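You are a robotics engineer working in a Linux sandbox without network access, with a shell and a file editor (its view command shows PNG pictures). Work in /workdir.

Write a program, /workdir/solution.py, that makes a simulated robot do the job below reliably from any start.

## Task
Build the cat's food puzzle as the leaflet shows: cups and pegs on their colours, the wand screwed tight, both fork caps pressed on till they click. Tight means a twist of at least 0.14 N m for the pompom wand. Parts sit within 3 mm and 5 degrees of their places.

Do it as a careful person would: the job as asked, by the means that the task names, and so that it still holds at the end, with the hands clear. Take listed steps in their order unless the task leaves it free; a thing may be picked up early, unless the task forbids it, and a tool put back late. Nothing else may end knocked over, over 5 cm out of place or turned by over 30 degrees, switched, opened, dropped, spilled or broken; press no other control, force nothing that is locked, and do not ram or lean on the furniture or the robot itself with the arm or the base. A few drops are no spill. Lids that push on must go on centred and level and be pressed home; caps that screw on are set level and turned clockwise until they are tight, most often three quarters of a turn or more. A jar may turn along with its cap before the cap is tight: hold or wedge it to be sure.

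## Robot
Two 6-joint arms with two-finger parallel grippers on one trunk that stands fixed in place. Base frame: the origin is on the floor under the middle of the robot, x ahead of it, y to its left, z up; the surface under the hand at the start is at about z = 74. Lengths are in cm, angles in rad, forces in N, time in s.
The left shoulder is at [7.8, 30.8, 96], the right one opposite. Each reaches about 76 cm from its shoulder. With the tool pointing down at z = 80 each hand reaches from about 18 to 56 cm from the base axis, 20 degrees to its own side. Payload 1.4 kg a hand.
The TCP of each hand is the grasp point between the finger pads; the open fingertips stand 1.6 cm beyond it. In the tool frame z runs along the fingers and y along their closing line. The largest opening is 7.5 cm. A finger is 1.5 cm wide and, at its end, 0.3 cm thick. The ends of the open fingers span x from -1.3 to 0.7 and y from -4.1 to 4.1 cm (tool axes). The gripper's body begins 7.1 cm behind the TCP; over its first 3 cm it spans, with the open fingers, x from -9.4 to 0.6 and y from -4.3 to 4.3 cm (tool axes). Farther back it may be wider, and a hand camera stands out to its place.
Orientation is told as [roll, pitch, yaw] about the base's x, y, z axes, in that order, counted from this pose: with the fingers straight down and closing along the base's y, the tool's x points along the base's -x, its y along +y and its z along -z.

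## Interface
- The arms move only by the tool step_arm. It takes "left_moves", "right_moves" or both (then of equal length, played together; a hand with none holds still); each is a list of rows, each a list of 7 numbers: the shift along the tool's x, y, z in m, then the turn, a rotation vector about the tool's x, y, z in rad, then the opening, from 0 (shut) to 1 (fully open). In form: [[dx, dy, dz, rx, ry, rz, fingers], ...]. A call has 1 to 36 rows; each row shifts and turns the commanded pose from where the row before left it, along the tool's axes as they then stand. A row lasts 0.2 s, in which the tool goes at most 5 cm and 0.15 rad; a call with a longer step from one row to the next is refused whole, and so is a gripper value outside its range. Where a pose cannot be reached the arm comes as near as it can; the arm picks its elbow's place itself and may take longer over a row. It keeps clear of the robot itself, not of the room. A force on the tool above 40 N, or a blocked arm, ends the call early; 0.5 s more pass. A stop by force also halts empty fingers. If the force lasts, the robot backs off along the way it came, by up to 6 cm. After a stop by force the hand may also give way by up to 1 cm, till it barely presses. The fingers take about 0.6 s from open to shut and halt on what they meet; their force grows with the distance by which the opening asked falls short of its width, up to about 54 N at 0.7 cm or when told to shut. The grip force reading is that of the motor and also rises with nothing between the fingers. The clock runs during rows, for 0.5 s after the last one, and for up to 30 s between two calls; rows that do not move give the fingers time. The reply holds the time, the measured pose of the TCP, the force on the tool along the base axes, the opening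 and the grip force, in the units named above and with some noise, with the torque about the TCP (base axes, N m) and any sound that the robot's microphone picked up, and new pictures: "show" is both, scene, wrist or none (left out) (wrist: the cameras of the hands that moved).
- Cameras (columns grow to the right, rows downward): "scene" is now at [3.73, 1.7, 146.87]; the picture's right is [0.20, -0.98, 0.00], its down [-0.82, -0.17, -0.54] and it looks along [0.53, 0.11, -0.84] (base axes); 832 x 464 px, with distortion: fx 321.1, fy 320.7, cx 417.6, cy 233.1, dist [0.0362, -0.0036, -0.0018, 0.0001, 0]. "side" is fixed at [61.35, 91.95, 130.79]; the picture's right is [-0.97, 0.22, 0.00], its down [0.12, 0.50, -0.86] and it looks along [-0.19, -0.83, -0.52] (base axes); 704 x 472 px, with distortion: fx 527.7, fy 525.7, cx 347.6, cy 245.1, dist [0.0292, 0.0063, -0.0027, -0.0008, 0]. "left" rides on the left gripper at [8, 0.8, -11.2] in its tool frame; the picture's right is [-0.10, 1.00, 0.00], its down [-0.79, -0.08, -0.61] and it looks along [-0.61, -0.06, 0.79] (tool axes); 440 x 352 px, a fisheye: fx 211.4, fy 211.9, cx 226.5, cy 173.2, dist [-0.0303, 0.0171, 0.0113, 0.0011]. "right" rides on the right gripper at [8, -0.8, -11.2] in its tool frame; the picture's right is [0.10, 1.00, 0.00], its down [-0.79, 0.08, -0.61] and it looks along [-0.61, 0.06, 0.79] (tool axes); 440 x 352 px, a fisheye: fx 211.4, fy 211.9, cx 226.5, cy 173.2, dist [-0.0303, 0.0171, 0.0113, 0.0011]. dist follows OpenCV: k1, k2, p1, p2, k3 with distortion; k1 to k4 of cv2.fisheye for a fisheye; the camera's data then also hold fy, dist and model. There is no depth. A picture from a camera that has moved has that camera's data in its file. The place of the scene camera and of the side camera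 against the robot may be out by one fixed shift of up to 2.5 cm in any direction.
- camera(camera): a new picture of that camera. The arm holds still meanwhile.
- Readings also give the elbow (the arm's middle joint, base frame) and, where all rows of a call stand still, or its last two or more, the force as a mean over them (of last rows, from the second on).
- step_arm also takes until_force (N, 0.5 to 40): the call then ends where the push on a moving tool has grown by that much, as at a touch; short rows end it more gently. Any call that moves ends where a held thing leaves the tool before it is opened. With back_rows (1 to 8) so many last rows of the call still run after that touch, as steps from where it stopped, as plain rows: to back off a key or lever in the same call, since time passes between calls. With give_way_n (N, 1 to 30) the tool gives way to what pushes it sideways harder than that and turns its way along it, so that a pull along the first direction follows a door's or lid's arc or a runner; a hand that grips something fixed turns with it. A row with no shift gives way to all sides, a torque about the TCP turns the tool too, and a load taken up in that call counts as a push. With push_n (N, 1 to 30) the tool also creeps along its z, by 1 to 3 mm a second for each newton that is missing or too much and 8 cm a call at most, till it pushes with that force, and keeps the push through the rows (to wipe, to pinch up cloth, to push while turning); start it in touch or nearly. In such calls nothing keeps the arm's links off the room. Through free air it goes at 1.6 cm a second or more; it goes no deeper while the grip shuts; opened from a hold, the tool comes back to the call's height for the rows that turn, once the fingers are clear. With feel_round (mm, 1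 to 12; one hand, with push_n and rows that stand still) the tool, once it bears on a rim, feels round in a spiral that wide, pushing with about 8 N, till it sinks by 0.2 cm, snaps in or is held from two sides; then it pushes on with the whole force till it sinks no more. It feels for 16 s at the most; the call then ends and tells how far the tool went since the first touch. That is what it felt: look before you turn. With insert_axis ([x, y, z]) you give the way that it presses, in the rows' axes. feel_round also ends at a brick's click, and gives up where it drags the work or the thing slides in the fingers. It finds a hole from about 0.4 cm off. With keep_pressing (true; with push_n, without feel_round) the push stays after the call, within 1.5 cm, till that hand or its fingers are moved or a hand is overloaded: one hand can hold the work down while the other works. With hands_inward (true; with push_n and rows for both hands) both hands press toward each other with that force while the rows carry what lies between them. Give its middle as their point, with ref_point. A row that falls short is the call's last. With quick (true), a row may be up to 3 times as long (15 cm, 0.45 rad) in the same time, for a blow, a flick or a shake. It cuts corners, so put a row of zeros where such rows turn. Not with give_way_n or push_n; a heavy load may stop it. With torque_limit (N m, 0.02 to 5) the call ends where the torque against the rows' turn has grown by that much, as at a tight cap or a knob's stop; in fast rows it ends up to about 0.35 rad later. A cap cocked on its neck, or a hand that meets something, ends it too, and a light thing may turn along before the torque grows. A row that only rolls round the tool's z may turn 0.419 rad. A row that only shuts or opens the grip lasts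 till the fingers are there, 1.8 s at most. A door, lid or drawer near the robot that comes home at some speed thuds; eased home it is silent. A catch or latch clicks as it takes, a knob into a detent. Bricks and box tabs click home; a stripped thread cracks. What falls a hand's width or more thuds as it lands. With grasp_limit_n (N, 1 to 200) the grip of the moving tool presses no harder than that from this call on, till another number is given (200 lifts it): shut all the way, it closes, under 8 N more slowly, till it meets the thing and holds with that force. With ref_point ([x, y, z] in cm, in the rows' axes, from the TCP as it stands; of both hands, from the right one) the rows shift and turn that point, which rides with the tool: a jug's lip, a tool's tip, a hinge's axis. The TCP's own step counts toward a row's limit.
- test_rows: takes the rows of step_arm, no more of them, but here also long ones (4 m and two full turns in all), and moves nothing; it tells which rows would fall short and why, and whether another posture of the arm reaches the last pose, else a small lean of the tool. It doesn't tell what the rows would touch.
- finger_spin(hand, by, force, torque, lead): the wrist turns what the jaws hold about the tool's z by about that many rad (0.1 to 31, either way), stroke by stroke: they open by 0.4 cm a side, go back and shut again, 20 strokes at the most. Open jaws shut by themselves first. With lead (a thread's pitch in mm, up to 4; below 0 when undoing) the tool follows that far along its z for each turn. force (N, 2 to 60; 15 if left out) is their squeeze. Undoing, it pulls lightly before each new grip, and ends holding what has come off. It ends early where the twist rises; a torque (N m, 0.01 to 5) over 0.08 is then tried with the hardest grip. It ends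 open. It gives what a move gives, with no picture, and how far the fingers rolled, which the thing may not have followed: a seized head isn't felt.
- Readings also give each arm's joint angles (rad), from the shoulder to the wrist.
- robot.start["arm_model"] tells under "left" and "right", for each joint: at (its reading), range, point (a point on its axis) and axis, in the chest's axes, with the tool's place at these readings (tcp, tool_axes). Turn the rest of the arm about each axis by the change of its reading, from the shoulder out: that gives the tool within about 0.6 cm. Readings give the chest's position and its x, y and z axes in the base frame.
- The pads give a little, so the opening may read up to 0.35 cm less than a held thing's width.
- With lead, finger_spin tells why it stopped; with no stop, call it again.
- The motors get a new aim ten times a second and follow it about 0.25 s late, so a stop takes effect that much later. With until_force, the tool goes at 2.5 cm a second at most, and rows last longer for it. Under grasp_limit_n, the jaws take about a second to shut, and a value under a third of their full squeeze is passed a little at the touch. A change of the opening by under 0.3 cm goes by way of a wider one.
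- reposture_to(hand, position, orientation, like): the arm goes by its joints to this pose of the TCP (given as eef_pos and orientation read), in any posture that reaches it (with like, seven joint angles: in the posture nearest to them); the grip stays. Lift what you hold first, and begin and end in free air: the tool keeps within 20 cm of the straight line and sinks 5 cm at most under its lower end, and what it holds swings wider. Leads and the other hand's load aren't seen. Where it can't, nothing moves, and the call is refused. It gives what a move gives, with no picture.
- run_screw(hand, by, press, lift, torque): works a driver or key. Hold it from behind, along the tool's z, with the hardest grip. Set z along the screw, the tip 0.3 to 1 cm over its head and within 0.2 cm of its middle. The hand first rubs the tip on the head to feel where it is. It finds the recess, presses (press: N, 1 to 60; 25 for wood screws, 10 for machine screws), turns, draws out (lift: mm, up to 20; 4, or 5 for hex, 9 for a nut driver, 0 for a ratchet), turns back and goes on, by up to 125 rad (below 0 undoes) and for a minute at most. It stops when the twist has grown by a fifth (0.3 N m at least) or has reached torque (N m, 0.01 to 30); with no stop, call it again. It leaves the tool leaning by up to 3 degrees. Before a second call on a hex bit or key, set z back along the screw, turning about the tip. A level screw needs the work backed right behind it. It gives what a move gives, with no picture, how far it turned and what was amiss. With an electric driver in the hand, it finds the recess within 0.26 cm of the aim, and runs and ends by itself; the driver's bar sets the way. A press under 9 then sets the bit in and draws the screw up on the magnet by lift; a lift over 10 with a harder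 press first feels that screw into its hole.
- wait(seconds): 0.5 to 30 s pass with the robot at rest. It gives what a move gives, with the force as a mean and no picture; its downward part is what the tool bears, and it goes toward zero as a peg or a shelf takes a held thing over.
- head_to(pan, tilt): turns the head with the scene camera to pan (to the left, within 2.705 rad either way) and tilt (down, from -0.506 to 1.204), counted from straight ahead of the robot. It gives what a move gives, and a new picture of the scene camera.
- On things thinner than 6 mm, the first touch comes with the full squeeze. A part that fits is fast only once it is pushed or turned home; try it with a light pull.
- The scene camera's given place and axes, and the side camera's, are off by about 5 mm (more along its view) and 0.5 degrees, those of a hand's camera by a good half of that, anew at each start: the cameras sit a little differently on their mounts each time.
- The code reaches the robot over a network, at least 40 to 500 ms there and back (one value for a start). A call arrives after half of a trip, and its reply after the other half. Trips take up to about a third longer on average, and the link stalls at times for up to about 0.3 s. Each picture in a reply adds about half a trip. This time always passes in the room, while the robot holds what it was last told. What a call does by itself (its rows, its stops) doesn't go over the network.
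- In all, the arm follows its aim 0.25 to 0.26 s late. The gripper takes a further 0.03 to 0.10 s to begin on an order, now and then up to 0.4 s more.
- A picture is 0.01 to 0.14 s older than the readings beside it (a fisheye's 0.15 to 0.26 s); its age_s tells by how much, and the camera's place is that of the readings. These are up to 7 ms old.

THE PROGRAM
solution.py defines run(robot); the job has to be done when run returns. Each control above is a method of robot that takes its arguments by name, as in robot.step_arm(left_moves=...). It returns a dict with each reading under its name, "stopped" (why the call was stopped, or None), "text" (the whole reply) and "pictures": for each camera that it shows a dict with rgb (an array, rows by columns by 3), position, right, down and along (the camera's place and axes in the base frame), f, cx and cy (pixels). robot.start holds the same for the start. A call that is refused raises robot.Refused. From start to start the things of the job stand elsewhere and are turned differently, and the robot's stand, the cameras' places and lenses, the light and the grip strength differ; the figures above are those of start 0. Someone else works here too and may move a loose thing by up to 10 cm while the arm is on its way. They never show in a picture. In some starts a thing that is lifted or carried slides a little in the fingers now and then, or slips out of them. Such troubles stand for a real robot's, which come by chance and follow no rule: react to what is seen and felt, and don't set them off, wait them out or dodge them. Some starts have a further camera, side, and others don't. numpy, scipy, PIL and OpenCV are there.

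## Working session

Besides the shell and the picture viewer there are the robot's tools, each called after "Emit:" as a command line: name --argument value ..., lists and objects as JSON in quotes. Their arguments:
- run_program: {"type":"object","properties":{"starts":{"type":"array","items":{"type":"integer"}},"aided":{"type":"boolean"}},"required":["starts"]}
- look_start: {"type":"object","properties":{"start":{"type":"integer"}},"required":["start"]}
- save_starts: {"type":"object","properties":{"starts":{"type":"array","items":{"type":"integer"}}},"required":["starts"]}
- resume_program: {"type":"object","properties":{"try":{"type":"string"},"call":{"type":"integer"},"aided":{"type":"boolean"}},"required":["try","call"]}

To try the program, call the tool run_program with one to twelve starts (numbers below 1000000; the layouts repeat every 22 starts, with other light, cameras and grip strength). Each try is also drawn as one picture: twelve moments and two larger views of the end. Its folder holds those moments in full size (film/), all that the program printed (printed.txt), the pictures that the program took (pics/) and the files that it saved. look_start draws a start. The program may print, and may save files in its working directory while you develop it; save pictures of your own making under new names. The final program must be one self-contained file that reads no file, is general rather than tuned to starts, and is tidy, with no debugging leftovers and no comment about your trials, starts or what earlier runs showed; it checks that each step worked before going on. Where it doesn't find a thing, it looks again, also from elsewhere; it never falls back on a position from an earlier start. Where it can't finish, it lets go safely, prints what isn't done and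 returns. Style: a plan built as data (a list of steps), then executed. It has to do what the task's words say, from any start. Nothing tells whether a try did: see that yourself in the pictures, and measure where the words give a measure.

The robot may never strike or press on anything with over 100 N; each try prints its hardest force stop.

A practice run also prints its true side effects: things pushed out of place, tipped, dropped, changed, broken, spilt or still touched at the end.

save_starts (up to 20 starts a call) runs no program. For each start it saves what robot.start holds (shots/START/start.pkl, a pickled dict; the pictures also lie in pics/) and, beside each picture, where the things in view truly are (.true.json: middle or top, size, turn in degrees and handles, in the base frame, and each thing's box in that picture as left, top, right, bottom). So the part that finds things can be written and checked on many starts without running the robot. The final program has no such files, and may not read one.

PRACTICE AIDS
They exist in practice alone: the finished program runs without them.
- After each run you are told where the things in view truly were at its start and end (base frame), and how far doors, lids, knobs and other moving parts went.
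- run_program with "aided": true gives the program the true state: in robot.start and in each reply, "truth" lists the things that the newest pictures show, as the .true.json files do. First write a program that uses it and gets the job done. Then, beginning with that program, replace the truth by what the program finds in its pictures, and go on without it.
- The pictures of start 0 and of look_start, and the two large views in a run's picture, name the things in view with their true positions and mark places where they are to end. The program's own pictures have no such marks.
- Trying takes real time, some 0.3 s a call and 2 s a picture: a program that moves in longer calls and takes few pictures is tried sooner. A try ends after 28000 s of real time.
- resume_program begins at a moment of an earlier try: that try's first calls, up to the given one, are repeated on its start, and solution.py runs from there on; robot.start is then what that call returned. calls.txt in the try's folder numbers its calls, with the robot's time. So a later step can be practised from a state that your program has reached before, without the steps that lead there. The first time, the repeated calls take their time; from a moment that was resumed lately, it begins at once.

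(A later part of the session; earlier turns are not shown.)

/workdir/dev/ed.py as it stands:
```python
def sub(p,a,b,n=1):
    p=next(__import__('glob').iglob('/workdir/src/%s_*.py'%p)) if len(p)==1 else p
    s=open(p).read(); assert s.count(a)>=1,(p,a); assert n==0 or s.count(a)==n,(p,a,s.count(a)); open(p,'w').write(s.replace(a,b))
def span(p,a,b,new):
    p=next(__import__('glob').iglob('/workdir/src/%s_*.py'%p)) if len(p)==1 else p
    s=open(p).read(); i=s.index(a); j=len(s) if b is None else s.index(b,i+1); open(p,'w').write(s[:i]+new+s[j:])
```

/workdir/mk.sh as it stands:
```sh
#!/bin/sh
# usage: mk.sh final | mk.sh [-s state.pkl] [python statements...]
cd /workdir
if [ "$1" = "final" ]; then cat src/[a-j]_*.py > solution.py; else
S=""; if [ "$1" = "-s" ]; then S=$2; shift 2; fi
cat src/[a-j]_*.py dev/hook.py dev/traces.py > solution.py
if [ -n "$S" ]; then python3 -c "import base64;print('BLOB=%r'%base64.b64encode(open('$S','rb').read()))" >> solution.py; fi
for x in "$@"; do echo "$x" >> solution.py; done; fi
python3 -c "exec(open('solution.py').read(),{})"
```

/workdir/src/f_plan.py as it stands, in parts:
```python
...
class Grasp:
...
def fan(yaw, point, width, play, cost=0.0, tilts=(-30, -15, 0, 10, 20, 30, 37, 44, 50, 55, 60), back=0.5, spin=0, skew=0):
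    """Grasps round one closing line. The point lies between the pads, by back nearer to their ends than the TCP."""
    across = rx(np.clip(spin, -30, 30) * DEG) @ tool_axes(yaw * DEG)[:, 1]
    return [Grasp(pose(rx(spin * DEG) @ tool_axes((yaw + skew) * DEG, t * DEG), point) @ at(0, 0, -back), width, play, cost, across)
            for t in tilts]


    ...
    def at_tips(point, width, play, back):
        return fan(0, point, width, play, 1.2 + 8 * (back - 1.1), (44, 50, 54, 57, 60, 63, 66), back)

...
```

```bash
cd /workdir; sed -n 95,215p src/f_plan.py
```

```text
    def at_tips(point, width, play, back):
        return fan(0, point, width, play, 1.2 + 8 * (back - 1.1), (44, 50, 54, 57, 60, 63, 66), back)

    if kind == "wand":
        return fan(0, (0, 0, 11.5), 2.7, 1.8, tilts=(0, 10, 20, 30, 37, 44, 50, 55, 60), back=0.1)
    if kind == "fork":
        return fan(90, (0, 0, 4.7), 1.0, 1.6, 1.3) + fan(0, (0, 0, 5.4), 3.6, 1.4) + fan(0, (0, 0, 6.6), 3.6, 1.2, 0.6)
    if kind == "fence":
        return [g for y in (0, -2.2, 2.2) for g in fan(90, (0, y, 2.9), 0.6, 1.4, 0.3 * abs(y))]
    if kind == "cup":
        return fan(0, (0, 0, 2.7), 4.1, 1.2)
    if kind == "lid":
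        return fan(0, (0, 0, 2.5), 1.45, 1.6) + at_tips((0, 0, 2.7), 1.45, 1.6, 1.1)
    if kind == "cap":
        askew = [g for skew in (-25, 0, 25) for g in fan(90, (0, -1.1, 1.1), 1.6, 2.4, 2.0, (44, 50, 54), 1.0, skew=skew)]
        return fan(0, (0, 0, 1.7), 4.2, 1.2) + fan(90, (0, 0, 1.4), 1.6, 1.4, 0.3) + askew
    if kind == "drum":
        tilts = (-15, 0, 15, 30, 40, 48, 55)
        level = [g for x in (0, -2.6) for g in fan(0, (x, 0, 0), 4.9, 1.6, 0.3 * abs(x), tilts)]
        return level + [g for x in (0, -2.6) for spin in (-37, -30, 30, 37)
                        for g in fan(0, (x, 0, 0), 4.5, 1.2, 0.3 * abs(x) + 0.1 * abs(spin) - 2.5, tilts, 1.3, spin)]
    z = 3.3 if kind == "short peg" else 5.2
    return fan(0, (0, 0, z), 1.6, 1.4, back=0.2) + [g for back in (1.1, 1.35) for g in at_tips((0, 0, z + 0.6), 1.6, 1.6, back)]


def rescues_for(kind):
    """The further grasps for a part that has fallen."""
    def sideways(z, width, below, cost=0.5):
        """For a part that lies: the fingertips end so far below its middle."""
        outs = [(s * t, s * (TIP * math.sin(t * DEG) + 0.6 * abs(math.cos(t * DEG)) - below))
                for t in (45, 52, 60, 75, 90, 105, 120, 135) for s in (-1, 1)]
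        return [g for t, out in outs for g in fan(0, (-out, 0, z), width, 1.4, cost, (t,), 0)]

    def tipped(grasps, turn):
        M = turned(np.eye(4), np.array(turn) * DEG, SHAPES[kind].middle)
        return [Grasp(M @ g.G, g.width, g.play, g.cost + 0.3, M[:3, :3] @ g.across) for g in grasps]

    if kind == "wand":
        return sideways(4.5, 0.82, 1.0) + sideways(7.5, 0.82, 1.0, 1.0)
    if kind == "fork":
        return sideways(2.0, 3.6, 0.3) + sideways(4.7, 3.6, 0.3) + tipped(sideways(2.0, 1.0, 1.3) + sideways(4.5, 1.0, 1.3), (0, 0, 90))
    if kind == "fence":
        edgewise = [g for z in (-0.6, 2.2, 5.0) for g in sideways(z, 4.0, 0.15)]
        return tipped(edgewise, (90, 0, 0)) + tipped(grasps_for(kind), (0, 180, 0))
    if kind == "cup":
        return sideways(2.2, 4.1, 0.9) + sideways(0.8, 4.1, 0.9) + tipped(grasps_for(kind), (0, 180, 0))
    if kind == "lid":
        return fan(0, (0, 0, 0.87), 4.5, 1.4, 0.5, range(60, 301, 15), 0.7)
    if kind == "cap":
        flat = fan(0, (0, 0, 1.7), 4.2, 1.2) + fan(90, (0, 0, 1.4), 1.6, 1.4, 0.3)
        return [g for turn in (90, 180, 270) for g in tipped(flat, (0, turn, 0))] + tipped(sideways(0.75, 1.6, 0.0), (0, 0, 90))
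    if kind == "drum":
        return []
    height = SHAPES[kind].corners[:, 2].max()
    return sideways(height - 1.2, 1.6, 0.6) + sideways(1.8, 1.6, 0.6) + tipped(fan(0, (0, 0, height - 1.9), 1.6, 1.4), (0, 180, 0))


KINDS = [kind for kind in SHAPES if kind not in ("board", "holder", "leaflet")]
GRASPS = {kind: grasps_for(kind) for kind in KINDS}
RESCUES = {kind: rescues_for(kind) for kind in KINDS}


def way_out(tool):
    """The steepest direction in which open fingers can leave a part without brushing it."""
    return unit(UP - tool[:3, 1] * tool[2, 1])


@dataclass(eq=False)
class Seat:
    """A place for a part: its pose on the carrier (none: in the room) and how far it sinks on its way in.

    via holds the shifts and turns, in the seat's own frame, that the part goes through besides; it comes in at the first."""
    local: np.ndarray
    carrier: Thing = None
    depth: float = 0.0
    cost: float = 0.0
    via: tuple = ()

    @property
    def T(self):
        return self.local if self.carrier is None else self.carrier.T @ self.local

    def entry(self, turn):
        return self.T @ self.via[0] @ turn if self.via else raised(self.T @ turn, self.depth + 0.35)


FEET = {"fork": (0.5, 1.8), "fence": (0.3, 4.2), "cap": (0.56, 1.87), "cup": 2.05, "lid": 1.75, "short peg": 0.46, "tall peg": 0.46}


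@dataclass
class Hook:
    """A way into a seat with one corner of the part's foot ahead, in the seat's frame.

    The part is tilted for that corner to be lowest, lands short of the seat's wall and is drawn along pull."""
    corner: np.ndarray
    tilt: np.ndarray
    pull: np.ndarray
    short: np.ndarray

    @staticmethod
    def of(kind, direction, lean=1.0):
        half, d = np.r_[np.broadcast_to(FEET[kind], 2), 1], np.r_[direction, 0.0]
        pull = -d if kind == "cap" else d
        return Hook(half * d, np.cross(UP, lean * np.minimum(0.22 / half, 11 * DEG) * d), pull, np.minimum(0.7 * half, 0.4) * pull)

    def at(self, corner, lean=1.0):
        """The part's pose with its corner at a point."""
        return shifted(turned(np.eye(4), lean * self.tilt, self.corner), corner - self.corner)

    def poses(self, depth):
        """The poses before it lands and after it has been drawn."""
        return self.at(self.corner - self.short + (depth + 0.3) * UP), self.at(self.corner + 0.1 * self.pull + (depth - 0.25) * UP)


def symmetries(kind, T):
    """The turns that leave a part at this pose as good as it is."""
    if kind in ROUND:
        return np.array([at(0, 0, 0, k * 10 * DEG) for k in range(36)])
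    spins = range(-70, 71, 7) if kind == "drum" and T[2, 3] > TABLE + 6 else (0,)
    return np.array([pose(rz(yaw) @ rx(spin * DEG)) for yaw in (0, math.pi) for spin in spins])
```

```bash
cd /workdir; sed -n 180,205p src/b_shapes.py | cut -c1-200; grep -h -B14 -E 'picked lag.* w 1\.[34]' runs/0[23]*/say.txt | grep 'next_carry white' | cut -c1-130 | head
```

```text
    "board": board_shape(),
    "holder": Shape([box(12, 10.5, (0, HOLDER_TOP), spacing=0.4)],
                    [(disc(*T[:2, 3], 0.5), "pit", "dark") for T in HOLDER_PLACES["tall peg"][3:]]),
    "leaflet": Shape([Solid([(x, y, z) for y in (-21, 21) for x, z in ((0, 0), (15, 26), (19, 0))], spacing=0.7)]),
    "wand": Shape([lathe([(1.32, 0), (1.32, 2.35), (1.17, 2.5)], "black"), lathe([(0.41, 2.5), (0.41, 10.3)], n=24), ball(1.36, 11.5, "pink")]),
    "fork": Shape([box(0.5, 1.8, (0, 5.55))]
                  + [slab([(s * 1.8, 5), (s * 1.8, 7.4), (s * 0.67, 7.4), (s * 0.48, 7), (s * 0.48, 5)], 0.5) for s in (-1, 1)]),
    "drum": Shape([lathe([(2.45, -4.2), (2.45, 4.2)], n=6, T=LEVEL_AXIS), lathe([(0.4, -6.25), (0.4, 6.25)], "steel", 16, LEVEL_AXIS)]),
    "cap": Shape([box(0.78, 2.08, (0, 1.5))]),
    "short peg": peg_shape(4.5),
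    "tall peg": peg_shape(6.7),
    "fence": Shape([box(0.3, 4.2, (0, 3.7))]
                   + [slab([(max(y - 1.4, -4.2), 3.7), (min(y + 1.4, 4.2), 3.7), (y, 4.4)], 0.3) for y in (-4.2, -1.4, 1.4, 4.2)]),
    "cup": Shape([lathe([(1.82, 0), (2.02, 0.2), (2.05, 2.92), (1.98, 3.0)], n=48)]),
    "lid": Shape([lathe([(1.56, 0), (1.76, 0.3), (1.76, 0.7)]), lathe([(2.24, 0.7), (2.24, 1.04)], n=48),
                  lathe([(0.7, 1.04), (0.7, 2.2)], n=24), lathe([(0.7, 2.16), (0.9, 2.67), (0.7, 2.91)], n=24)]),
}
FINGERS = {s: finger_shape(s) for s in (-1, 1)}
KNUCKLES = {s: Shape([box((-9.4, 0.7), (0, 3 * s), (-7.1, -4.3), spacing=9)]) for s in (-1, 1)}
PALM = Shape([box((-9.4, 0.7), 4.5, (-9.5, -7), spacing=9), box((-7.3, -1.5), 2.9, (-20, -9), spacing=9)])
WRIST = Shape([box((0, 10.5), 2.2, (-14.2, -10.4), spacing=9), box((-14, 0), 4, (-24, -15.5), spacing=9)])
LIMB = Shape([lathe([(4.5, -3), (4.5, 28)], n=8)])
TRUNK = Thing("trunk", Shape([box((-20, 16.5), 44, (TABLE, 85.6), spacing=9)]
                             + [lathe([(7.6, 85), (7.6, 102)], n=12, T=at(6, 30 * s, 0)) for s in (-1, 1)]), "robot", np.eye(4), True, 1.2)


 584 1672s   = next_carry white lid at (40.6 50.6 74.0 y-8 l0) left g2 t0 w1.4 -> board(-6.2 -6.6 3.5 y0 l0) (3s cpu; total cpu 30
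 601 1707s   = next_carry white lid at (48.8 34.3 74.0 y0 l0) left g3 t10 w1.4 -> board(-0.2 -6.6 3.5 y0 l0) (1s cpu; total cpu 30
1333 2529s   = next_carry white lid at (32.9 8.0 74.0 y-2 l0) left g2 t0 w1.4 -> board(-12.2 -6.6 3.5 y0 l0) (4s cpu; total cpu 29
1355 2568s   = next_carry white lid at (37.7 47.9 74.0 y-1 l0) left g3 t10 w1.4 -> board(-6.2 -6.6 3.5 y0 l0) (3s cpu; total cpu 3
1377 2606s   = next_carry white lid at (56.7 26.9 74.0 y3 l0) left g4 t20 w1.4 -> board(-0.2 -6.6 3.5 y0 l0) (0s cpu; total cpu 30
 579 1414s   = next_carry white lid at (39.1 64.1 74.0 y-1 l0) left g3 t10 w1.4 -> board(-12.2 -6.6 3.5 y0 l0) (3s cpu; total cpu 
 598 1462s   = next_carry white lid at (53.3 49.1 74.0 y-10 l0) left g4 t20 w1.4 -> board(-6.2 -6.6 3.5 y0 l0) (3s cpu; total cpu 
 723 2147s   = next_carry white lid at (29.1 43.9 74.0 y9 l0) left g4 t20 w1.4 -> board(-12.2 -6.6 3.5 y0 l0) (3s cpu; total cpu 2
 740 2187s   = next_carry white lid at (59.9 55.8 74.0 y-6 l0) left g6 t37 w1.4 -> board(-6.2 -6.6 3.5 y0 l0) (2s cpu; total cpu 2
 538 1304s   = next_carry white lid at (53.6 37.0 74.0 y4 l0) left g4 t20 w1.4 -> board(-12.2 -6.6 3.5 y0 l0) (5s cpu; total cpu 3
```

```bash
cd /workdir; python3 - <<'E'
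exec(open('/workdir/dev/ed.py').read())
sub('f','fan(0, (0, 0, 2.5), 1.45, 1.6) + at_tips((0, 0, 2.7), 1.45, 1.6, 1.1)','fan(0, (0, 0, 2.5), 1.6, 1.5) + at_tips((0, 0, 2.7), 1.6, 1.5, 1.1)')
E
./mk.sh; python3 dev/fake.py 8 0.0 1 'ONLY=["cups","lids"]' 'PLAN[7].needs=()' > /tmp/f8.txt 2>&1;  ./sk f_start8; tail -2 /tmp/f8.txt | cut -c1-100
```

```text
 0 = best_drag stay; 17 cup l g7 t44 w4.1>board -12.2 -6.6 ; 40 cup l g5 t30 w4.1>board -6.2 -6.6 ; 64 cup l g4 t20 w4.1>board -0.2 -6.6 ; 90 lid l g7 t44 w1.6>board -12.2 -6.6 ; 113 lid l g5 t30 w1.6>board -6.2 -6.6 ; 134 lid l g4 t20 w1.6>board -0.2 -6.6 ; 157 inspect ; 164 Trouble: not every part is in its place; 166 inspect ; 173 Trouble: not every part is in its place; 175 END cpu 131 wall 130;
not done: wand, forks, drum, caps, pegs, fences
8 truly off: [('wand', '(57.9 -42.6 74.4 y-88 l0)'), ('fork', '(48.4 -39.4 74.4 y-88 l0)'), ('fork',
```

Emit:
run_program --starts '[66,77,79,81,82,83,84,85,86,87,69,70]'

```text
start 66: the program ran to its end; ended at 1695 s after 725 calls; force stops 0; side effects: none; picture: runs/037_start66/film.png
truly, at the start (base frame, cm): puzzle board middle [52.2, 6.0, 75.6], turned -84.0 degrees; treat cup middle [60.4, 35.3, 75.5], turned 18.0 degrees; cup lid middle [29.2, 35.7, 75.5], turned 24.0 degrees; treat cup middle [30.0, 47.6, 75.5], turned -138.0 degrees; cup lid middle [47.9, 34.3, 75.5], turned -9.0 degrees; treat cup middle [31.4, 25.7, 75.5], turned -149.0 degrees; cup lid middle [39.6, 50.7, 75.5], turned 81.0 degrees; wavy fence middle [44.3, -15.7, 76.6], turned -92.0 degrees; wavy fence middle [44.2, -19.7, 76.6], turned -92.0 degrees; wavy fence middle [44.1, -23.7, 76.6], turned -92.0 degrees; tall peg middle [57.2, -18.4, 77.9], turned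 -92.0 degrees; tall peg middle [52.8, -16.0, 77.9], turned -92.0 degrees; tall peg middle [52.5, -25.2, 77.9], turned -92.0 degrees; short peg middle [69.2, -1.2, 76.2], turned -7.0 degrees; short peg middle [71.7, -34.4, 76.2], turned 29.0 degrees; drum fork middle [43.9, -28.7, 78.1], turned -92.0 degrees
truly, at the end (base frame, cm): puzzle board middle [48.8, 6.3, 75.6], turned -79.0 degrees; treat cup middle [40.0, 17.0, 76.7], turned -5.0 degrees; cup lid middle [40.0, 17.0, 79.0], turned -9.0 degrees; treat cup middle [41.2, 11.2, 76.7], turned -161.0 degrees; cup lid middle [42.2, 5.2, 79.0], turned -86.0 degrees; treat cup middle [42.3, 5.2, 76.7], turned 125.0 degrees; cup lid middle [41.2, 11.2, 79.0], turned 47.0 degrees; wavy fence middle [46.6, -8.2, 77.4], turned -79.0 degrees; wavy fence middle [46.0, -4.7, 77.4], turned -79.0 degrees; wavy fence middle [45.3, -1.1, 77.4], turned -79.0 degrees; tall peg middle [59.2, -5.6, 78.7], turned -80.0 degrees; tall peg middle [57.6, 3.0, 78.7], turned -69.0 degrees; tall peg middle [58.4, -1.3, 78.7], turned -69.0 degrees; short peg middle [54.5, -4.3, 77.5], turned -10.0 degrees; short peg middle [53.7, 0.1, 77.5], turned 81.0 degrees; drum fork middle [53.2, 9.8, 78.9], turned -79.0 degrees
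the puzzle is built

start 77: the program ran to its end; ended at 2096 s after 808 calls; force stops 0; side effects: none; picture: runs/037_start77/film.png
truly, at the start (base frame, cm): puzzle board middle [58.1, 2.8, 75.6], turned -93.0 degrees; treat cup middle [53.9, 27.7, 75.5], turned 33.0 degrees; cup lid middle [37.1, 8.8, 75.5], turned -179.0 degrees; treat cup middle [37.5, 31.4, 75.5], turned -99.0 degrees; cup lid middle [51.4, 35.5, 75.5], turned 19.0 degrees; treat cup middle [36.6, -0.2, 75.5], turned 70.0 degrees; cup lid middle [36.8, 50.8, 75.5], turned 98.0 degrees; wavy fence middle [51.3, -21.3, 76.6], turned -86.0 degrees; wavy fence middle [51.5, -25.2, 76.6], turned -86.0 degrees; wavy fence middle [51.8, -29.2, 76.6], turned -86.0 degrees; tall peg middle [64.4, -22.7, 77.9], turned -86.0 degrees; tall peg middle [59.8, -20.7, 77.9], turned -86.0 degrees; tall peg middle [60.4, -29.9, 77.9], turned -86.0 degrees; short peg middle [64.2, -16.0, 74.8], turned -133.0 degrees; short peg middle [38.3, -20.8, 76.2], turned 39.0 degrees; drum fork middle [52.1, -34.2, 78.1], turned -86.0 degrees
truly, at the end (base frame, cm): puzzle board middle [53.9, 2.6, 75.6], turned -81.0 degrees; treat cup middle [45.3, 13.6, 76.7], turned 20.0 degrees; cup lid middle [46.3, 7.7, 79.0], turned -173.0 degrees; treat cup middle [46.3, 7.7, 76.7], turned -27.0 degrees; cup lid middle [47.4, 1.8, 79.0], turned -19.0 degrees; treat cup middle [47.3, 1.8, 76.7], turned 86.0 degrees; cup lid middle [45.3, 13.6, 79.0], turned 42.0 degrees; wavy fence middle [51.3, -11.8, 77.4], turned -81.0 degrees; wavy fence middle [50.2, -4.7, 77.4], turned -80.0 degrees; wavy fence middle [50.8, -8.2, 77.4], turned -81.0 degrees; tall peg middle [64.0, -9.5, 78.7], turned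 -71.0 degrees; tall peg middle [63.3, -5.2, 78.7], turned -82.0 degrees; tall peg middle [62.5, -0.9, 78.7], turned -51.0 degrees; short peg middle [64.2, -16.0, 74.8], turned -133.0 degrees; short peg middle [58.6, -3.7, 77.5], turned 68.0 degrees; drum fork middle [58.4, 6.0, 78.9], turned 99.0 degrees
not done: pegs

start 79: the program ran to its end; ended at 2000 s after 811 calls; force stops 0; side effects: none; picture: runs/037_start79/film.png
truly, at the start (base frame, cm): puzzle board middle [39.5, 0.3, 75.6], turned 132.0 degrees; treat cup middle [47.3, 24.7, 75.5], turned -95.0 degrees; cup lid middle [40.2, 25.3, 75.5], turned 65.0 degrees; treat cup middle [27.8, 41.1, 75.5], turned 37.0 degrees; cup lid middle [60.7, 40.1, 75.5], turned -168.0 degrees; treat cup middle [30.1, 23.8, 75.5], turned -41.0 degrees; cup lid middle [40.6, 33.8, 75.5], turned 145.0 degrees; wavy fence middle [48.8, -30.4, 76.6], turned -87.0 degrees; wavy fence middle [49.0, -34.4, 76.6], turned -87.0 degrees; wavy fence middle [49.1, -38.4, 76.6], turned -87.0 degrees; tall peg middle [61.9, -32.1, 77.9], turned -87.0 degrees; tall peg middle [57.3, -30.0, 77.9], turned -87.0 degrees; tall peg middle [57.7, -39.2, 77.9], turned -87.0 degrees; short peg middle [61.9, -24.4, 76.2], turned -79.0 degrees; short peg middle [35.8, -25.0, 76.2], turned -115.0 degrees; drum fork middle [49.4, -43.4, 78.1], turned -87.0 degrees
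truly, at the end (base frame, cm): puzzle board middle [39.5, 0.3, 75.6], turned 132.0 degrees; treat cup middle [52.6, -4.4, 76.7], turned -121.0 degrees; cup lid middle [48.5, 0.0, 79.0], turned 34.0 degrees; treat cup middle [48.5, 0.1, 76.7], turned 102.0 degrees; cup lid middle [52.6, -4.4, 79.0], turned 139.0 degrees; treat cup middle [44.5, 4.7, 76.7], turned 6.0 degrees; cup lid middle [44.5, 4.7, 79.0], turned 95.0 degrees; wavy fence middle [38.6, 8.4, 77.4], turned -48.0 degrees; wavy fence middle [36.1, 11.1, 77.4], turned -48.0 degrees; wavy fence middle [33.7, 13.8, 77.4], turned -48.0 degrees; tall peg middle [24.4, 5.0, 78.7], turned 15.0 degrees; tall peg middle [30.3, -1.4, 78.7], turned -8.0 degrees; tall peg middle [27.3, 1.8, 78.7], turned -16.0 degrees; short peg middle [29.2, 6.4, 77.5], turned -27.0 degrees; short peg middle [32.1, 3.1, 77.5], turned -20.0 degrees; drum fork middle [37.5, -4.9, 78.9], turned -48.0 degrees
the puzzle is built

start 81: the program ran to its end; ended at 2215 s after 796 calls; force stops 0; side effects: none; picture: runs/037_start81/film.png
truly, at the start (base frame, cm): puzzle board middle [45.5, -0.8, 75.6], turned -175.0 degrees; treat cup middle [27.4, 17.1, 75.5], turned 98.0 degrees; cup lid middle [47.0, 21.1, 75.5], turned -54.0 degrees; treat cup middle [35.4, 23.1, 75.5], turned -81.0 degrees; cup lid middle [62.5, 19.9, 75.5], turned 159.0 degrees; treat cup middle [50.8, 42.2, 75.5], turned -51.0 degrees; cup lid middle [71.6, 22.6, 75.5], turned -74.0 degrees; wavy fence middle [52.2, -23.4, 76.6], turned -90.0 degrees; wavy fence middle [52.3, -27.4, 76.6], turned -90.0 degrees; wavy fence middle [52.3, -31.4, 76.6], turned -90.0 degrees; tall peg middle [65.2, -25.6, 77.9], turned -90.0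 degrees; tall peg middle [60.7, -23.3, 77.9], turned -90.0 degrees; tall peg middle [60.8, -32.5, 77.9], turned -90.0 degrees; short peg middle [36.7, -33.1, 76.2], turned 149.0 degrees; short peg middle [42.7, -16.1, 76.2], turned 42.0 degrees; drum fork middle [52.3, -36.4, 78.1], turned -90.0 degrees
truly, at the end (base frame, cm): puzzle board middle [45.5, -0.8, 75.6], turned -175.0 degrees; treat cup middle [57.1, 6.8, 76.7], turned 133.0 degrees; cup lid middle [57.2, 6.8, 79.0], turned -68.0 degrees; treat cup middle [51.2, 6.3, 76.7], turned -92.0 degrees; cup lid middle [51.2, 6.3, 79.0], turned 146.0 degrees; treat cup middle [45.2, 5.7, 76.7], turned -53.0 degrees; cup lid middle [45.2, 5.7, 79.0], turned -103.0 degrees; wavy fence middle [34.9, 3.1, 77.4], turned 4.0 degrees; wavy fence middle [38.5, 3.4, 77.4], turned 5.0 degrees; wavy fence middle [31.3, 2.8, 77.4], turned 5.0 degrees; tall peg middle [32.7, -10.0, 78.7], turned -55.0 degrees; tall peg middle [37.1, -9.6, 78.7], turned -67.0 degrees; tall peg middle [41.4, -9.2, 78.7], turned -55.0 degrees; short peg middle [38.9, -5.1, 77.5], turned -71.0 degrees; short peg middle [34.4, -5.4, 77.5], turned 93.0 degrees; drum fork middle [48.5, -5.6, 78.9], turned 5.0 degrees
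the puzzle is built

start 82: the program ran to its end; ended at 2381 s after 832 calls; force stops 2, the hardest at 58 N; side effects: none; picture: runs/037_start82/film.png
truly, at the start (base frame, cm): puzzle board middle [51.8, 6.9, 75.6], turned 5.0 degrees; treat cup middle [46.3, 31.0, 75.5], turned 101.0 degrees; cup lid middle [45.0, 40.0, 75.5], turned 52.0 degrees; treat cup middle [34.2, 25.9, 75.5], turned 127.0 degrees; cup lid middle [47.2, 56.0, 75.5], turned 99.0 degrees; treat cup middle [48.4, 64.0, 75.5], turned -105.0 degrees; cup lid middle [36.4, 42.8, 75.5], turned 123.0 degrees; wavy fence middle [43.0, -12.4, 76.6], turned -109.0 degrees; wavy fence middle [41.7, -16.2, 76.6], turned -109.0 degrees; wavy fence middle [40.4, -19.9, 76.6], turned -109.0 degrees; tall peg middle [54.5, -18.8, 77.9], turned -109.0 degrees; tall peg middle [51.0, -15.2, 77.9], turned -109.0 degrees; tall peg middle [48.0, -23.9, 77.9], turned -109.0 degrees; short peg middle [68.0, -12.4, 76.2], turned -71.0 degrees; short peg middle [44.5, -39.5, 74.8], turned -19.0 degrees; drum fork middle [38.7, -24.7, 78.1], turned -109.0 degrees
truly, at the end (base frame, cm): puzzle board middle [46.5, 5.5, 75.6], turned -15.0 degrees; treat cup middle [33.0, 2.4, 76.7], turned 71.0 degrees; cup lid middle [38.7, 0.7, 79.0], turned -4.0 degrees; treat cup middle [38.7, 0.8, 76.7], turned 89.0 degrees; cup lid middle [44.5, -0.7, 79.0], turned 33.0 degrees; treat cup middle [44.6, -0.7, 76.7], turned -115.0 degrees; cup lid middle [33.1, 2.4, 79.0], turned 53.0 degrees; wavy fence middle [58.5, -2.8, 77.4], turned -15.0 degrees; wavy fence middle [55.0, -1.8, 77.4], turned -16.0 degrees; wavy fence middle [51.6, -0.8, 77.4], turned -16.0 degrees; tall peg middle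 [57.5, 10.8, 78.7], turned -77.0 degrees; tall peg middle [53.2, 12.0, 78.7], turned -86.0 degrees; tall peg middle [61.7, 9.6, 78.7], turned -65.0 degrees; short peg middle [54.1, 7.2, 77.5], turned -21.0 degrees; short peg middle [58.4, 5.9, 77.5], turned 59.0 degrees; drum fork middle [45.3, 11.0, 78.9], turned 164.0 degrees
e TimeoutError('too many troubles')
                      ^^^^^^^^^^^^^^^^^^^^^^^^^^^^^^^^^^^^^^^
TimeoutError: too many troubles

start 83: the program ran to its end; ended at 1740 s after 705 calls; force stops 0; side effects: none; picture: runs/037_start83/film.png
truly, at the start (base frame, cm): puzzle board middle [42.7, 10.6, 75.6], turned -175.0 degrees; treat cup middle [35.2, 26.7, 75.5], turned -99.0 degrees; cup lid middle [60.6, 29.4, 75.5], turned -75.0 degrees; treat cup middle [41.8, 51.1, 75.5], turned 141.0 degrees; cup lid middle [53.7, 37.0, 75.5], turned 157.0 degrees; treat cup middle [41.9, 26.9, 75.5], turned -67.0 degrees; cup lid middle [51.6, 48.3, 75.5], turned 96.0 degrees; wavy fence middle [36.5, -14.2, 76.6], turned -93.0 degrees; wavy fence middle [36.3, -18.2, 76.6], turned -93.0 degrees; wavy fence middle [36.1, -22.2, 76.6], turned -93.0 degrees; tall peg middle [49.4, -17.2, 77.9], turned -93.0 degrees; tall peg middle [45.0, -14.7, 77.9], turned -93.0 degrees; tall peg middle [44.5, -23.9, 77.9], turned -93.0 degrees; short peg middle [78.7, -11.4, 76.2], turned 117.0 degrees; short peg middle [41.8, -7.2, 76.2], turned -117.0 degrees; drum fork middle [35.8, -27.2, 78.1], turned -93.0 degrees
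truly, at the end (base frame, cm): puzzle board middle [42.7, 10.6, 75.6], turned -175.0 degrees; treat cup middle [54.3, 18.2, 76.7], turned -9.0 degrees; cup lid middle [42.4, 17.1, 79.0], turned -91.0 degrees; treat cup middle [48.3, 17.7, 76.7], turned 90.0 degrees; cup lid middle [54.3, 18.1, 79.0], turned 137.0 degrees; treat cup middle [42.4, 17.2, 76.7], turned -61.0 degrees; cup lid middle [48.3, 17.6, 79.0], turned 59.0 degrees; wavy fence middle [35.7, 14.9, 77.4], turned -175.0 degrees; wavy fence middle [28.6, 14.2, 77.4], turned 5.0 degrees; wavy fence middle [32.2, 14.5, 77.4], turned 4.0 degrees; tall peg middle [29.8, 1.5, 78.7], turned -34.0 degrees; tall peg middle [34.3, 1.8, 78.7], turned -115.0 degrees; tall peg middle [38.6, 2.2, 78.7], turned -86.0 degrees; short peg middle [78.7, -11.4, 76.2], turned 117.0 degrees; short peg middle [36.0, 6.4, 77.5], turned -39.0 degrees; drum fork middle [45.8, 5.9, 78.9], turned 5.0 degrees
not done: pegs

start 84: the program ran to its end; ended at 2529 s after 882 calls; force stops 0; side effects: none; picture: runs/037_start84/film.png
truly, at the start (base frame, cm): puzzle board middle [54.2, 5.7, 75.6], turned 89.0 degrees; treat cup middle [44.1, 33.7, 75.5], turned 14.0 degrees; cup lid middle [64.6, 45.8, 75.5], turned 130.0 degrees; treat cup middle [37.8, 61.2, 75.5], turned 155.0 degrees; cup lid middle [35.3, 14.6, 75.5], turned -91.0 degrees; treat cup middle [30.3, 24.9, 75.5], turned 6.0 degrees; cup lid middle [61.6, 58.3, 75.5], turned 5.0 degrees; wavy fence middle [47.5, -15.5, 76.6], turned -90.0 degrees; wavy fence middle [47.5, -19.5, 76.6], turned -90.0 degrees; wavy fence middle [47.5, -23.5, 76.6], turned -90.0 degrees; tall peg middle [60.5, -17.8, 77.9], turned -90.0 degrees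; tall peg middle [56.0, -15.5, 77.9], turned -90.0 degrees; tall peg middle [56.0, -24.7, 77.9], turned -90.0 degrees; short peg middle [39.2, -4.5, 76.2], turned -50.0 degrees; short peg middle [69.1, -2.1, 76.2], turned -177.0 degrees; drum fork middle [47.5, -28.5, 78.1], turned -90.0 degrees
truly, at the end (base frame, cm): puzzle board middle [54.2, 5.7, 75.6], turned 89.0 degrees; treat cup middle [60.6, -6.6, 76.7], turned -112.0 degrees; cup lid middle [64.6, 45.8, 75.5], turned 130.0 degrees; treat cup middle [60.8, -0.6, 76.7], turned 82.0 degrees; cup lid middle [35.3, 14.6, 75.5], turned -91.0 degrees; treat cup middle [29.4, -1.4, 75.5], turned 14.0 degrees; cup lid middle [61.6, 58.3, 75.5], turned 5.0 degrees; wavy fence middle [59.2, 19.5, 77.4], turned -91.0 degrees; wavy fence middle [59.2, 15.8, 77.4], turned -91.0 degrees; wavy fence middle [59.1, 12.3, 77.4], turned 89.0 degrees; tall peg middle [46.5, 19.5, 78.7], turned -75.0 degrees; tall peg middle [46.4, 15.1, 78.7], turned -55.0 degrees; tall peg middle [46.4, 10.6, 78.7], turned -52.0 degrees; short peg middle [50.7, 12.8, 77.5], turned -6.0 degrees; short peg middle [50.9, 17.2, 77.5], turned -170.0 degrees; drum fork middle [49.1, -7.8, 78.9], turned -91.0 degrees
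e TimeoutError('too many troubles')
                      ^^^^^^^^^^^^^^^^^^^^^^^^^^^^^^^^^^^^^^^
TimeoutError: too many troubles

start 85: the program ran to its end; ended at 1954 s after 772 calls; force stops 0; side effects: none; picture: runs/037_start85/film.png
truly, at the start (base frame, cm): puzzle board middle [43.4, -3.8, 75.6], turned 2.0 degrees; treat cup middle [45.9, 20.0, 75.5], turned 99.0 degrees; cup lid middle [30.3, 44.1, 75.5], turned -148.0 degrees; treat cup middle [34.9, 13.0, 75.5], turned 149.0 degrees; cup lid middle [43.5, 44.7, 75.5], turned -45.0 degrees; treat cup middle [65.2, 7.4, 75.5], turned 114.0 degrees; cup lid middle [60.9, 32.2, 75.5], turned -108.0 degrees; wavy fence middle [51.4, -22.3, 76.6], turned -106.0 degrees; wavy fence middle [50.4, -26.1, 76.6], turned -106.0 degrees; wavy fence middle [49.3, -30.0, 76.6], turned -106.0 degrees; tall peg middle [63.4, -28.0, 77.9], turned -106.0 degrees; tall peg middle [59.6, -24.6, 77.9], turned -106.0 degrees; tall peg middle [57.2, -33.4, 77.9], turned -106.0 degrees; short peg middle [67.7, -7.3, 76.2], turned 31.0 degrees; short peg middle [66.9, -12.4, 76.2], turned 22.0 degrees; drum fork middle [48.0, -34.8, 78.1], turned -106.0 degrees
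truly, at the end (base frame, cm): puzzle board middle [41.1, -3.8, 75.6], turned -7.0 degrees; treat cup middle [28.3, -9.0, 76.7], turned 92.0 degrees; cup lid middle [28.3, -9.0, 79.0], turned 178.0 degrees; treat cup middle [34.2, -9.7, 76.7], turned 10.0 degrees; cup lid middle [34.2, -9.7, 79.0], turned -125.0 degrees; treat cup middle [40.2, -10.4, 76.7], turned 120.0 degrees; cup lid middle [40.2, -10.4, 79.0], turned -152.0 degrees; wavy fence middle [54.3, -10.2, 77.4], turned -7.0 degrees; wavy fence middle [47.1, -9.4, 77.4], turned -7.0 degrees; wavy fence middle [50.7, -9.7, 77.4], turned -7.0 degrees; tall peg middle [55.5, 2.6, 78.7], turned -66.0 degrees; tall peg middle [51.2, 3.0, 78.7], turned -96.0 degrees; tall peg middle [46.7, 3.5, 78.7], turned -57.0 degrees; short peg middle [52.9, -1.5, 77.5], turned 66.0 degrees; short peg middle [48.5, -1.0, 77.5], turned 115.0 degrees; drum fork middle [39.0, 1.5, 78.9], turned 173.0 degrees
the puzzle is built

start 86: the program ran to its end; ended at 2078 s after 779 calls; force stops 0; side effects: none; picture: runs/037_start86/film.png
truly, at the start (base frame, cm): puzzle board middle [56.3, 17.4, 75.6], turned -88.0 degrees; treat cup middle [32.3, 43.2, 75.5], turned 149.0 degrees; cup lid middle [45.5, 45.0, 75.5], turned -142.0 degrees; treat cup middle [63.0, 56.5, 75.5], turned 7.0 degrees; cup lid middle [31.6, 27.8, 75.5], turned -146.0 degrees; treat cup middle [36.6, 6.9, 75.5], turned 93.0 degrees; cup lid middle [52.0, 54.2, 75.5], turned -161.0 degrees; wavy fence middle [47.6, -5.9, 76.6], turned -90.0 degrees; wavy fence middle [47.6, -9.9, 76.6], turned -90.0 degrees; wavy fence middle [47.6, -13.9, 76.6], turned -90.0 degrees; tall peg middle [60.6, -8.2, 77.9], turned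 -90.0 degrees; tall peg middle [56.1, -5.9, 77.9], turned -90.0 degrees; tall peg middle [56.1, -15.1, 77.9], turned -90.0 degrees; short peg middle [35.4, -27.0, 76.2], turned -74.0 degrees; short peg middle [31.3, 2.3, 76.2], turned -123.0 degrees; drum fork middle [47.6, -18.9, 78.1], turned -90.0 degrees
truly, at the end (base frame, cm): puzzle board middle [52.5, 16.9, 75.6], turned -79.0 degrees; treat cup middle [43.7, 27.7, 76.7], turned 82.0 degrees; cup lid middle [44.8, 21.8, 79.0], turned -165.0 degrees; treat cup middle [44.8, 21.7, 76.7], turned -30.0 degrees; cup lid middle [43.7, 27.7, 79.0], turned -151.0 degrees; treat cup middle [45.9, 15.8, 76.7], turned 25.0 degrees; cup lid middle [45.8, 15.8, 79.0], turned 103.0 degrees; wavy fence middle [50.4, 2.5, 77.4], turned -79.0 degrees; wavy fence middle [49.7, 5.9, 77.4], turned -79.0 degrees; wavy fence middle [49.0, 9.5, 77.4], turned -79.0 degrees; tall peg middle [62.1, 9.3, 78.7], turned -49.0 degrees; tall peg middle [61.3, 13.7, 78.7], turned -9.0 degrees; tall peg middle [62.9, 5.0, 78.7], turned -79.0 degrees; short peg middle [58.1, 6.3, 77.5], turned -99.0 degrees; short peg middle [57.3, 10.6, 77.5], turned -43.0 degrees; drum fork middle [56.9, 20.4, 78.9], turned -79.0 degrees
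the puzzle is built

start 87: the program ran to its end; ended at 1749 s after 670 calls; force stops 0; side effects: none; picture: runs/037_start87/film.png
truly, at the start (base frame, cm): puzzle board middle [56.6, 0.9, 75.6], turned -87.0 degrees; treat cup middle [35.3, 10.6, 75.5], turned -135.0 degrees; cup lid middle [30.4, 32.5, 75.5], turned 67.0 degrees; treat cup middle [56.3, 33.4, 75.5], turned -143.0 degrees; cup lid middle [44.7, 30.3, 75.5], turned -27.0 degrees; treat cup middle [47.0, 22.4, 75.5], turned 164.0 degrees; cup lid middle [61.4, 48.8, 75.5], turned -176.0 degrees; wavy fence middle [47.5, -20.5, 76.6], turned -90.0 degrees; wavy fence middle [47.5, -24.5, 76.6], turned -90.0 degrees; wavy fence middle [47.5, -28.5, 76.6], turned -90.0 degrees; tall peg middle [60.5, -22.8, 77.9], turned -90.0 degrees; tall peg middle [56.0, -20.5, 77.9], turned -90.0 degrees; tall peg middle [56.0, -29.7, 77.9], turned -90.0 degrees; short peg middle [36.5, -39.2, 76.2], turned 20.0 degrees; short peg middle [66.7, -27.3, 76.2], turned 40.0 degrees; drum fork middle [47.5, -33.5, 78.1], turned -90.0 degrees
truly, at the end (base frame, cm): puzzle board middle [53.0, 1.7, 75.6], turned -83.0 degrees; treat cup middle [45.0, 13.1, 76.7], turned -126.0 degrees; cup lid middle [45.0, 13.1, 79.0], turned 39.0 degrees; treat cup middle [45.6, 7.1, 76.7], turned -178.0 degrees; cup lid middle [45.6, 7.2, 79.0], turned 8.0 degrees; treat cup middle [46.5, 1.1, 76.7], turned 32.0 degrees; cup lid middle [46.4, 1.1, 79.0], turned 128.0 degrees; wavy fence middle [49.9, -12.6, 77.4], turned -83.0 degrees; wavy fence middle [49.5, -9.0, 77.4], turned -83.0 degrees; wavy fence middle [49.1, -5.4, 77.4], turned -83.0 degrees; tall peg middle [62.6, -10.8, 78.7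], turned -85.0 degrees; tall peg middle [62.1, -6.4, 78.7], turned -73.0 degrees; tall peg middle [61.6, -2.1, 78.7], turned -53.0 degrees; short peg middle [57.4, -4.8, 77.5], turned 73.0 degrees; short peg middle [58.0, -9.2, 77.5], turned 57.0 degrees; drum fork middle [52.4, 6.5, 77.1], turned -119.0 degrees
not done: forks, drum, caps

start 69: the program ran to its end; ended at 2794 s after 965 calls; force stops 0; side effects: none; picture: runs/037_start69/film.png
truly, at the start (base frame, cm): puzzle board middle [54.1, 8.1, 75.6], turned -84.0 degrees; treat cup middle [51.7, 38.9, 75.5], turned -31.0 degrees; cup lid middle [43.9, 29.4, 75.5], turned -16.0 degrees; treat cup middle [73.2, 47.7, 75.5], turned -96.0 degrees; cup lid middle [55.2, 49.1, 75.5], turned 104.0 degrees; treat cup middle [33.5, 20.4, 75.5], turned -108.0 degrees; cup lid middle [43.7, 45.5, 75.5], turned -69.0 degrees; wavy fence middle [38.4, -19.7, 76.6], turned -83.0 degrees; wavy fence middle [38.9, -23.6, 76.6], turned -83.0 degrees; wavy fence middle [39.4, -27.6, 76.6], turned -83.0 degrees; tall peg middle [51.6, -20.4, 77.9], turned -83.0 degrees; tall peg middle [46.9, -18.6, 77.9], turned -83.0 degrees; tall peg middle [48.0, -27.8, 77.9], turned -83.0 degrees; short peg middle [72.4, -21.4, 76.2], turned 25.0 degrees; short peg middle [50.1, -11.8, 74.8], turned -171.0 degrees; drum fork middle [40.0, -32.6, 78.1], turned -83.0 degrees
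truly, at the end (base frame, cm): puzzle board middle [51.5, 5.2, 75.6], turned -70.0 degrees; treat cup middle [41.1, 14.4, 76.7], turned 2.0 degrees; cup lid middle [41.1, 14.4, 79.0], turned -32.0 degrees; treat cup middle [43.2, 8.7, 76.7], turned -145.0 degrees; cup lid middle [45.2, 3.1, 79.0], turned 23.0 degrees; treat cup middle [45.2, 3.1, 76.7], turned 146.0 degrees; cup lid middle [43.1, 8.7, 79.0], turned -103.0 degrees; wavy fence middle [49.4, -2.6, 77.4], turned -70.0 degrees; wavy fence middle [51.8, -9.5, 77.4], turned -70.0 degrees; wavy fence middle [50.5, -6.1, 77.4], turned -70.0 degrees; tall peg middle [63.8, -4.8, 78.7], turned -80.0 degrees; tall peg middle [62.3, -0.7, 78.7], turned -71.0 degrees; tall peg middle [60.7, 3.5, 78.7], turned -40.0 degrees; short peg middle [57.3, -0.1, 77.5], turned 55.0 degrees; short peg middle [58.8, -4.3, 77.5], turned 27.0 degrees; drum fork middle [55.3, 9.4, 78.9], turned 110.0 degrees
the puzzle is built

start 70: the program ran to its end; ended at 2825 s after 951 calls; force stops 0; side effects: none; picture: runs/037_start70/film.png
truly, at the start (base frame, cm): puzzle board middle [44.4, 0.6, 75.6], turned 2.0 degrees; treat cup middle [28.3, 21.4, 75.5], turned -96.0 degrees; cup lid middle [54.9, 19.7, 75.5], turned -29.0 degrees; treat cup middle [23.8, 30.4, 75.5], turned 46.0 degrees; cup lid middle [36.3, 18.7, 75.5], turned 125.0 degrees; treat cup middle [29.6, 38.8, 75.5], turned 50.0 degrees; cup lid middle [53.9, 30.0, 75.5], turned 147.0 degrees; wavy fence middle [38.4, -26.6, 76.6], turned -66.0 degrees; wavy fence middle [40.1, -30.3, 76.6], turned -66.0 degrees; wavy fence middle [41.7, -33.9, 76.6], turned -66.0 degrees; tall peg middle [51.2, -23.4, 77.9], turned -66.0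 degrees; tall peg middle [46.2, -23.1, 77.9], turned -66.0 degrees; tall peg middle [49.9, -31.5, 77.9], turned -66.0 degrees; short peg middle [71.1, -42.3, 76.2], turned -42.0 degrees; short peg middle [59.5, -26.5, 74.8], turned -58.0 degrees; drum fork middle [43.7, -38.5, 78.1], turned -66.0 degrees
truly, at the end (base frame, cm): puzzle board middle [40.0, 1.8, 75.6], turned -13.0 degrees; treat cup middle [26.7, -1.9, 76.7], turned -128.0 degrees; cup lid middle [38.4, -4.4, 79.0], turned -58.0 degrees; treat cup middle [32.5, -3.2, 76.7], turned 33.0 degrees; cup lid middle [26.7, -1.9, 79.0], turned 85.0 degrees; treat cup middle [38.4, -4.5, 76.7], turned -115.0 degrees; cup lid middle [32.5, -3.1, 79.0], turned 95.0 degrees; wavy fence middle [48.9, -5.1, 77.4], turned -13.0 degrees; wavy fence middle [45.4, -4.3, 77.4], turned -13.0 degrees; wavy fence middle [52.4, -5.9, 77.4], turned -13.0 degrees; tall peg middle [50.8, 7.6, 78.7], turned -3.0 degrees; tall peg middle [55.1, 6.7, 78.7], turned -22.0 degrees; tall peg middle [46.5, 8.6, 78.7], turned -33.0 degrees; short peg middle [65.4, -46.9, 74.8], turned 131.0 degrees; short peg middle [47.7, 3.8, 77.5], turned -54.0 degrees; drum fork middle [27.9, 9.7, 78.9], turned -13.0 degrees
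not done: pegs
```

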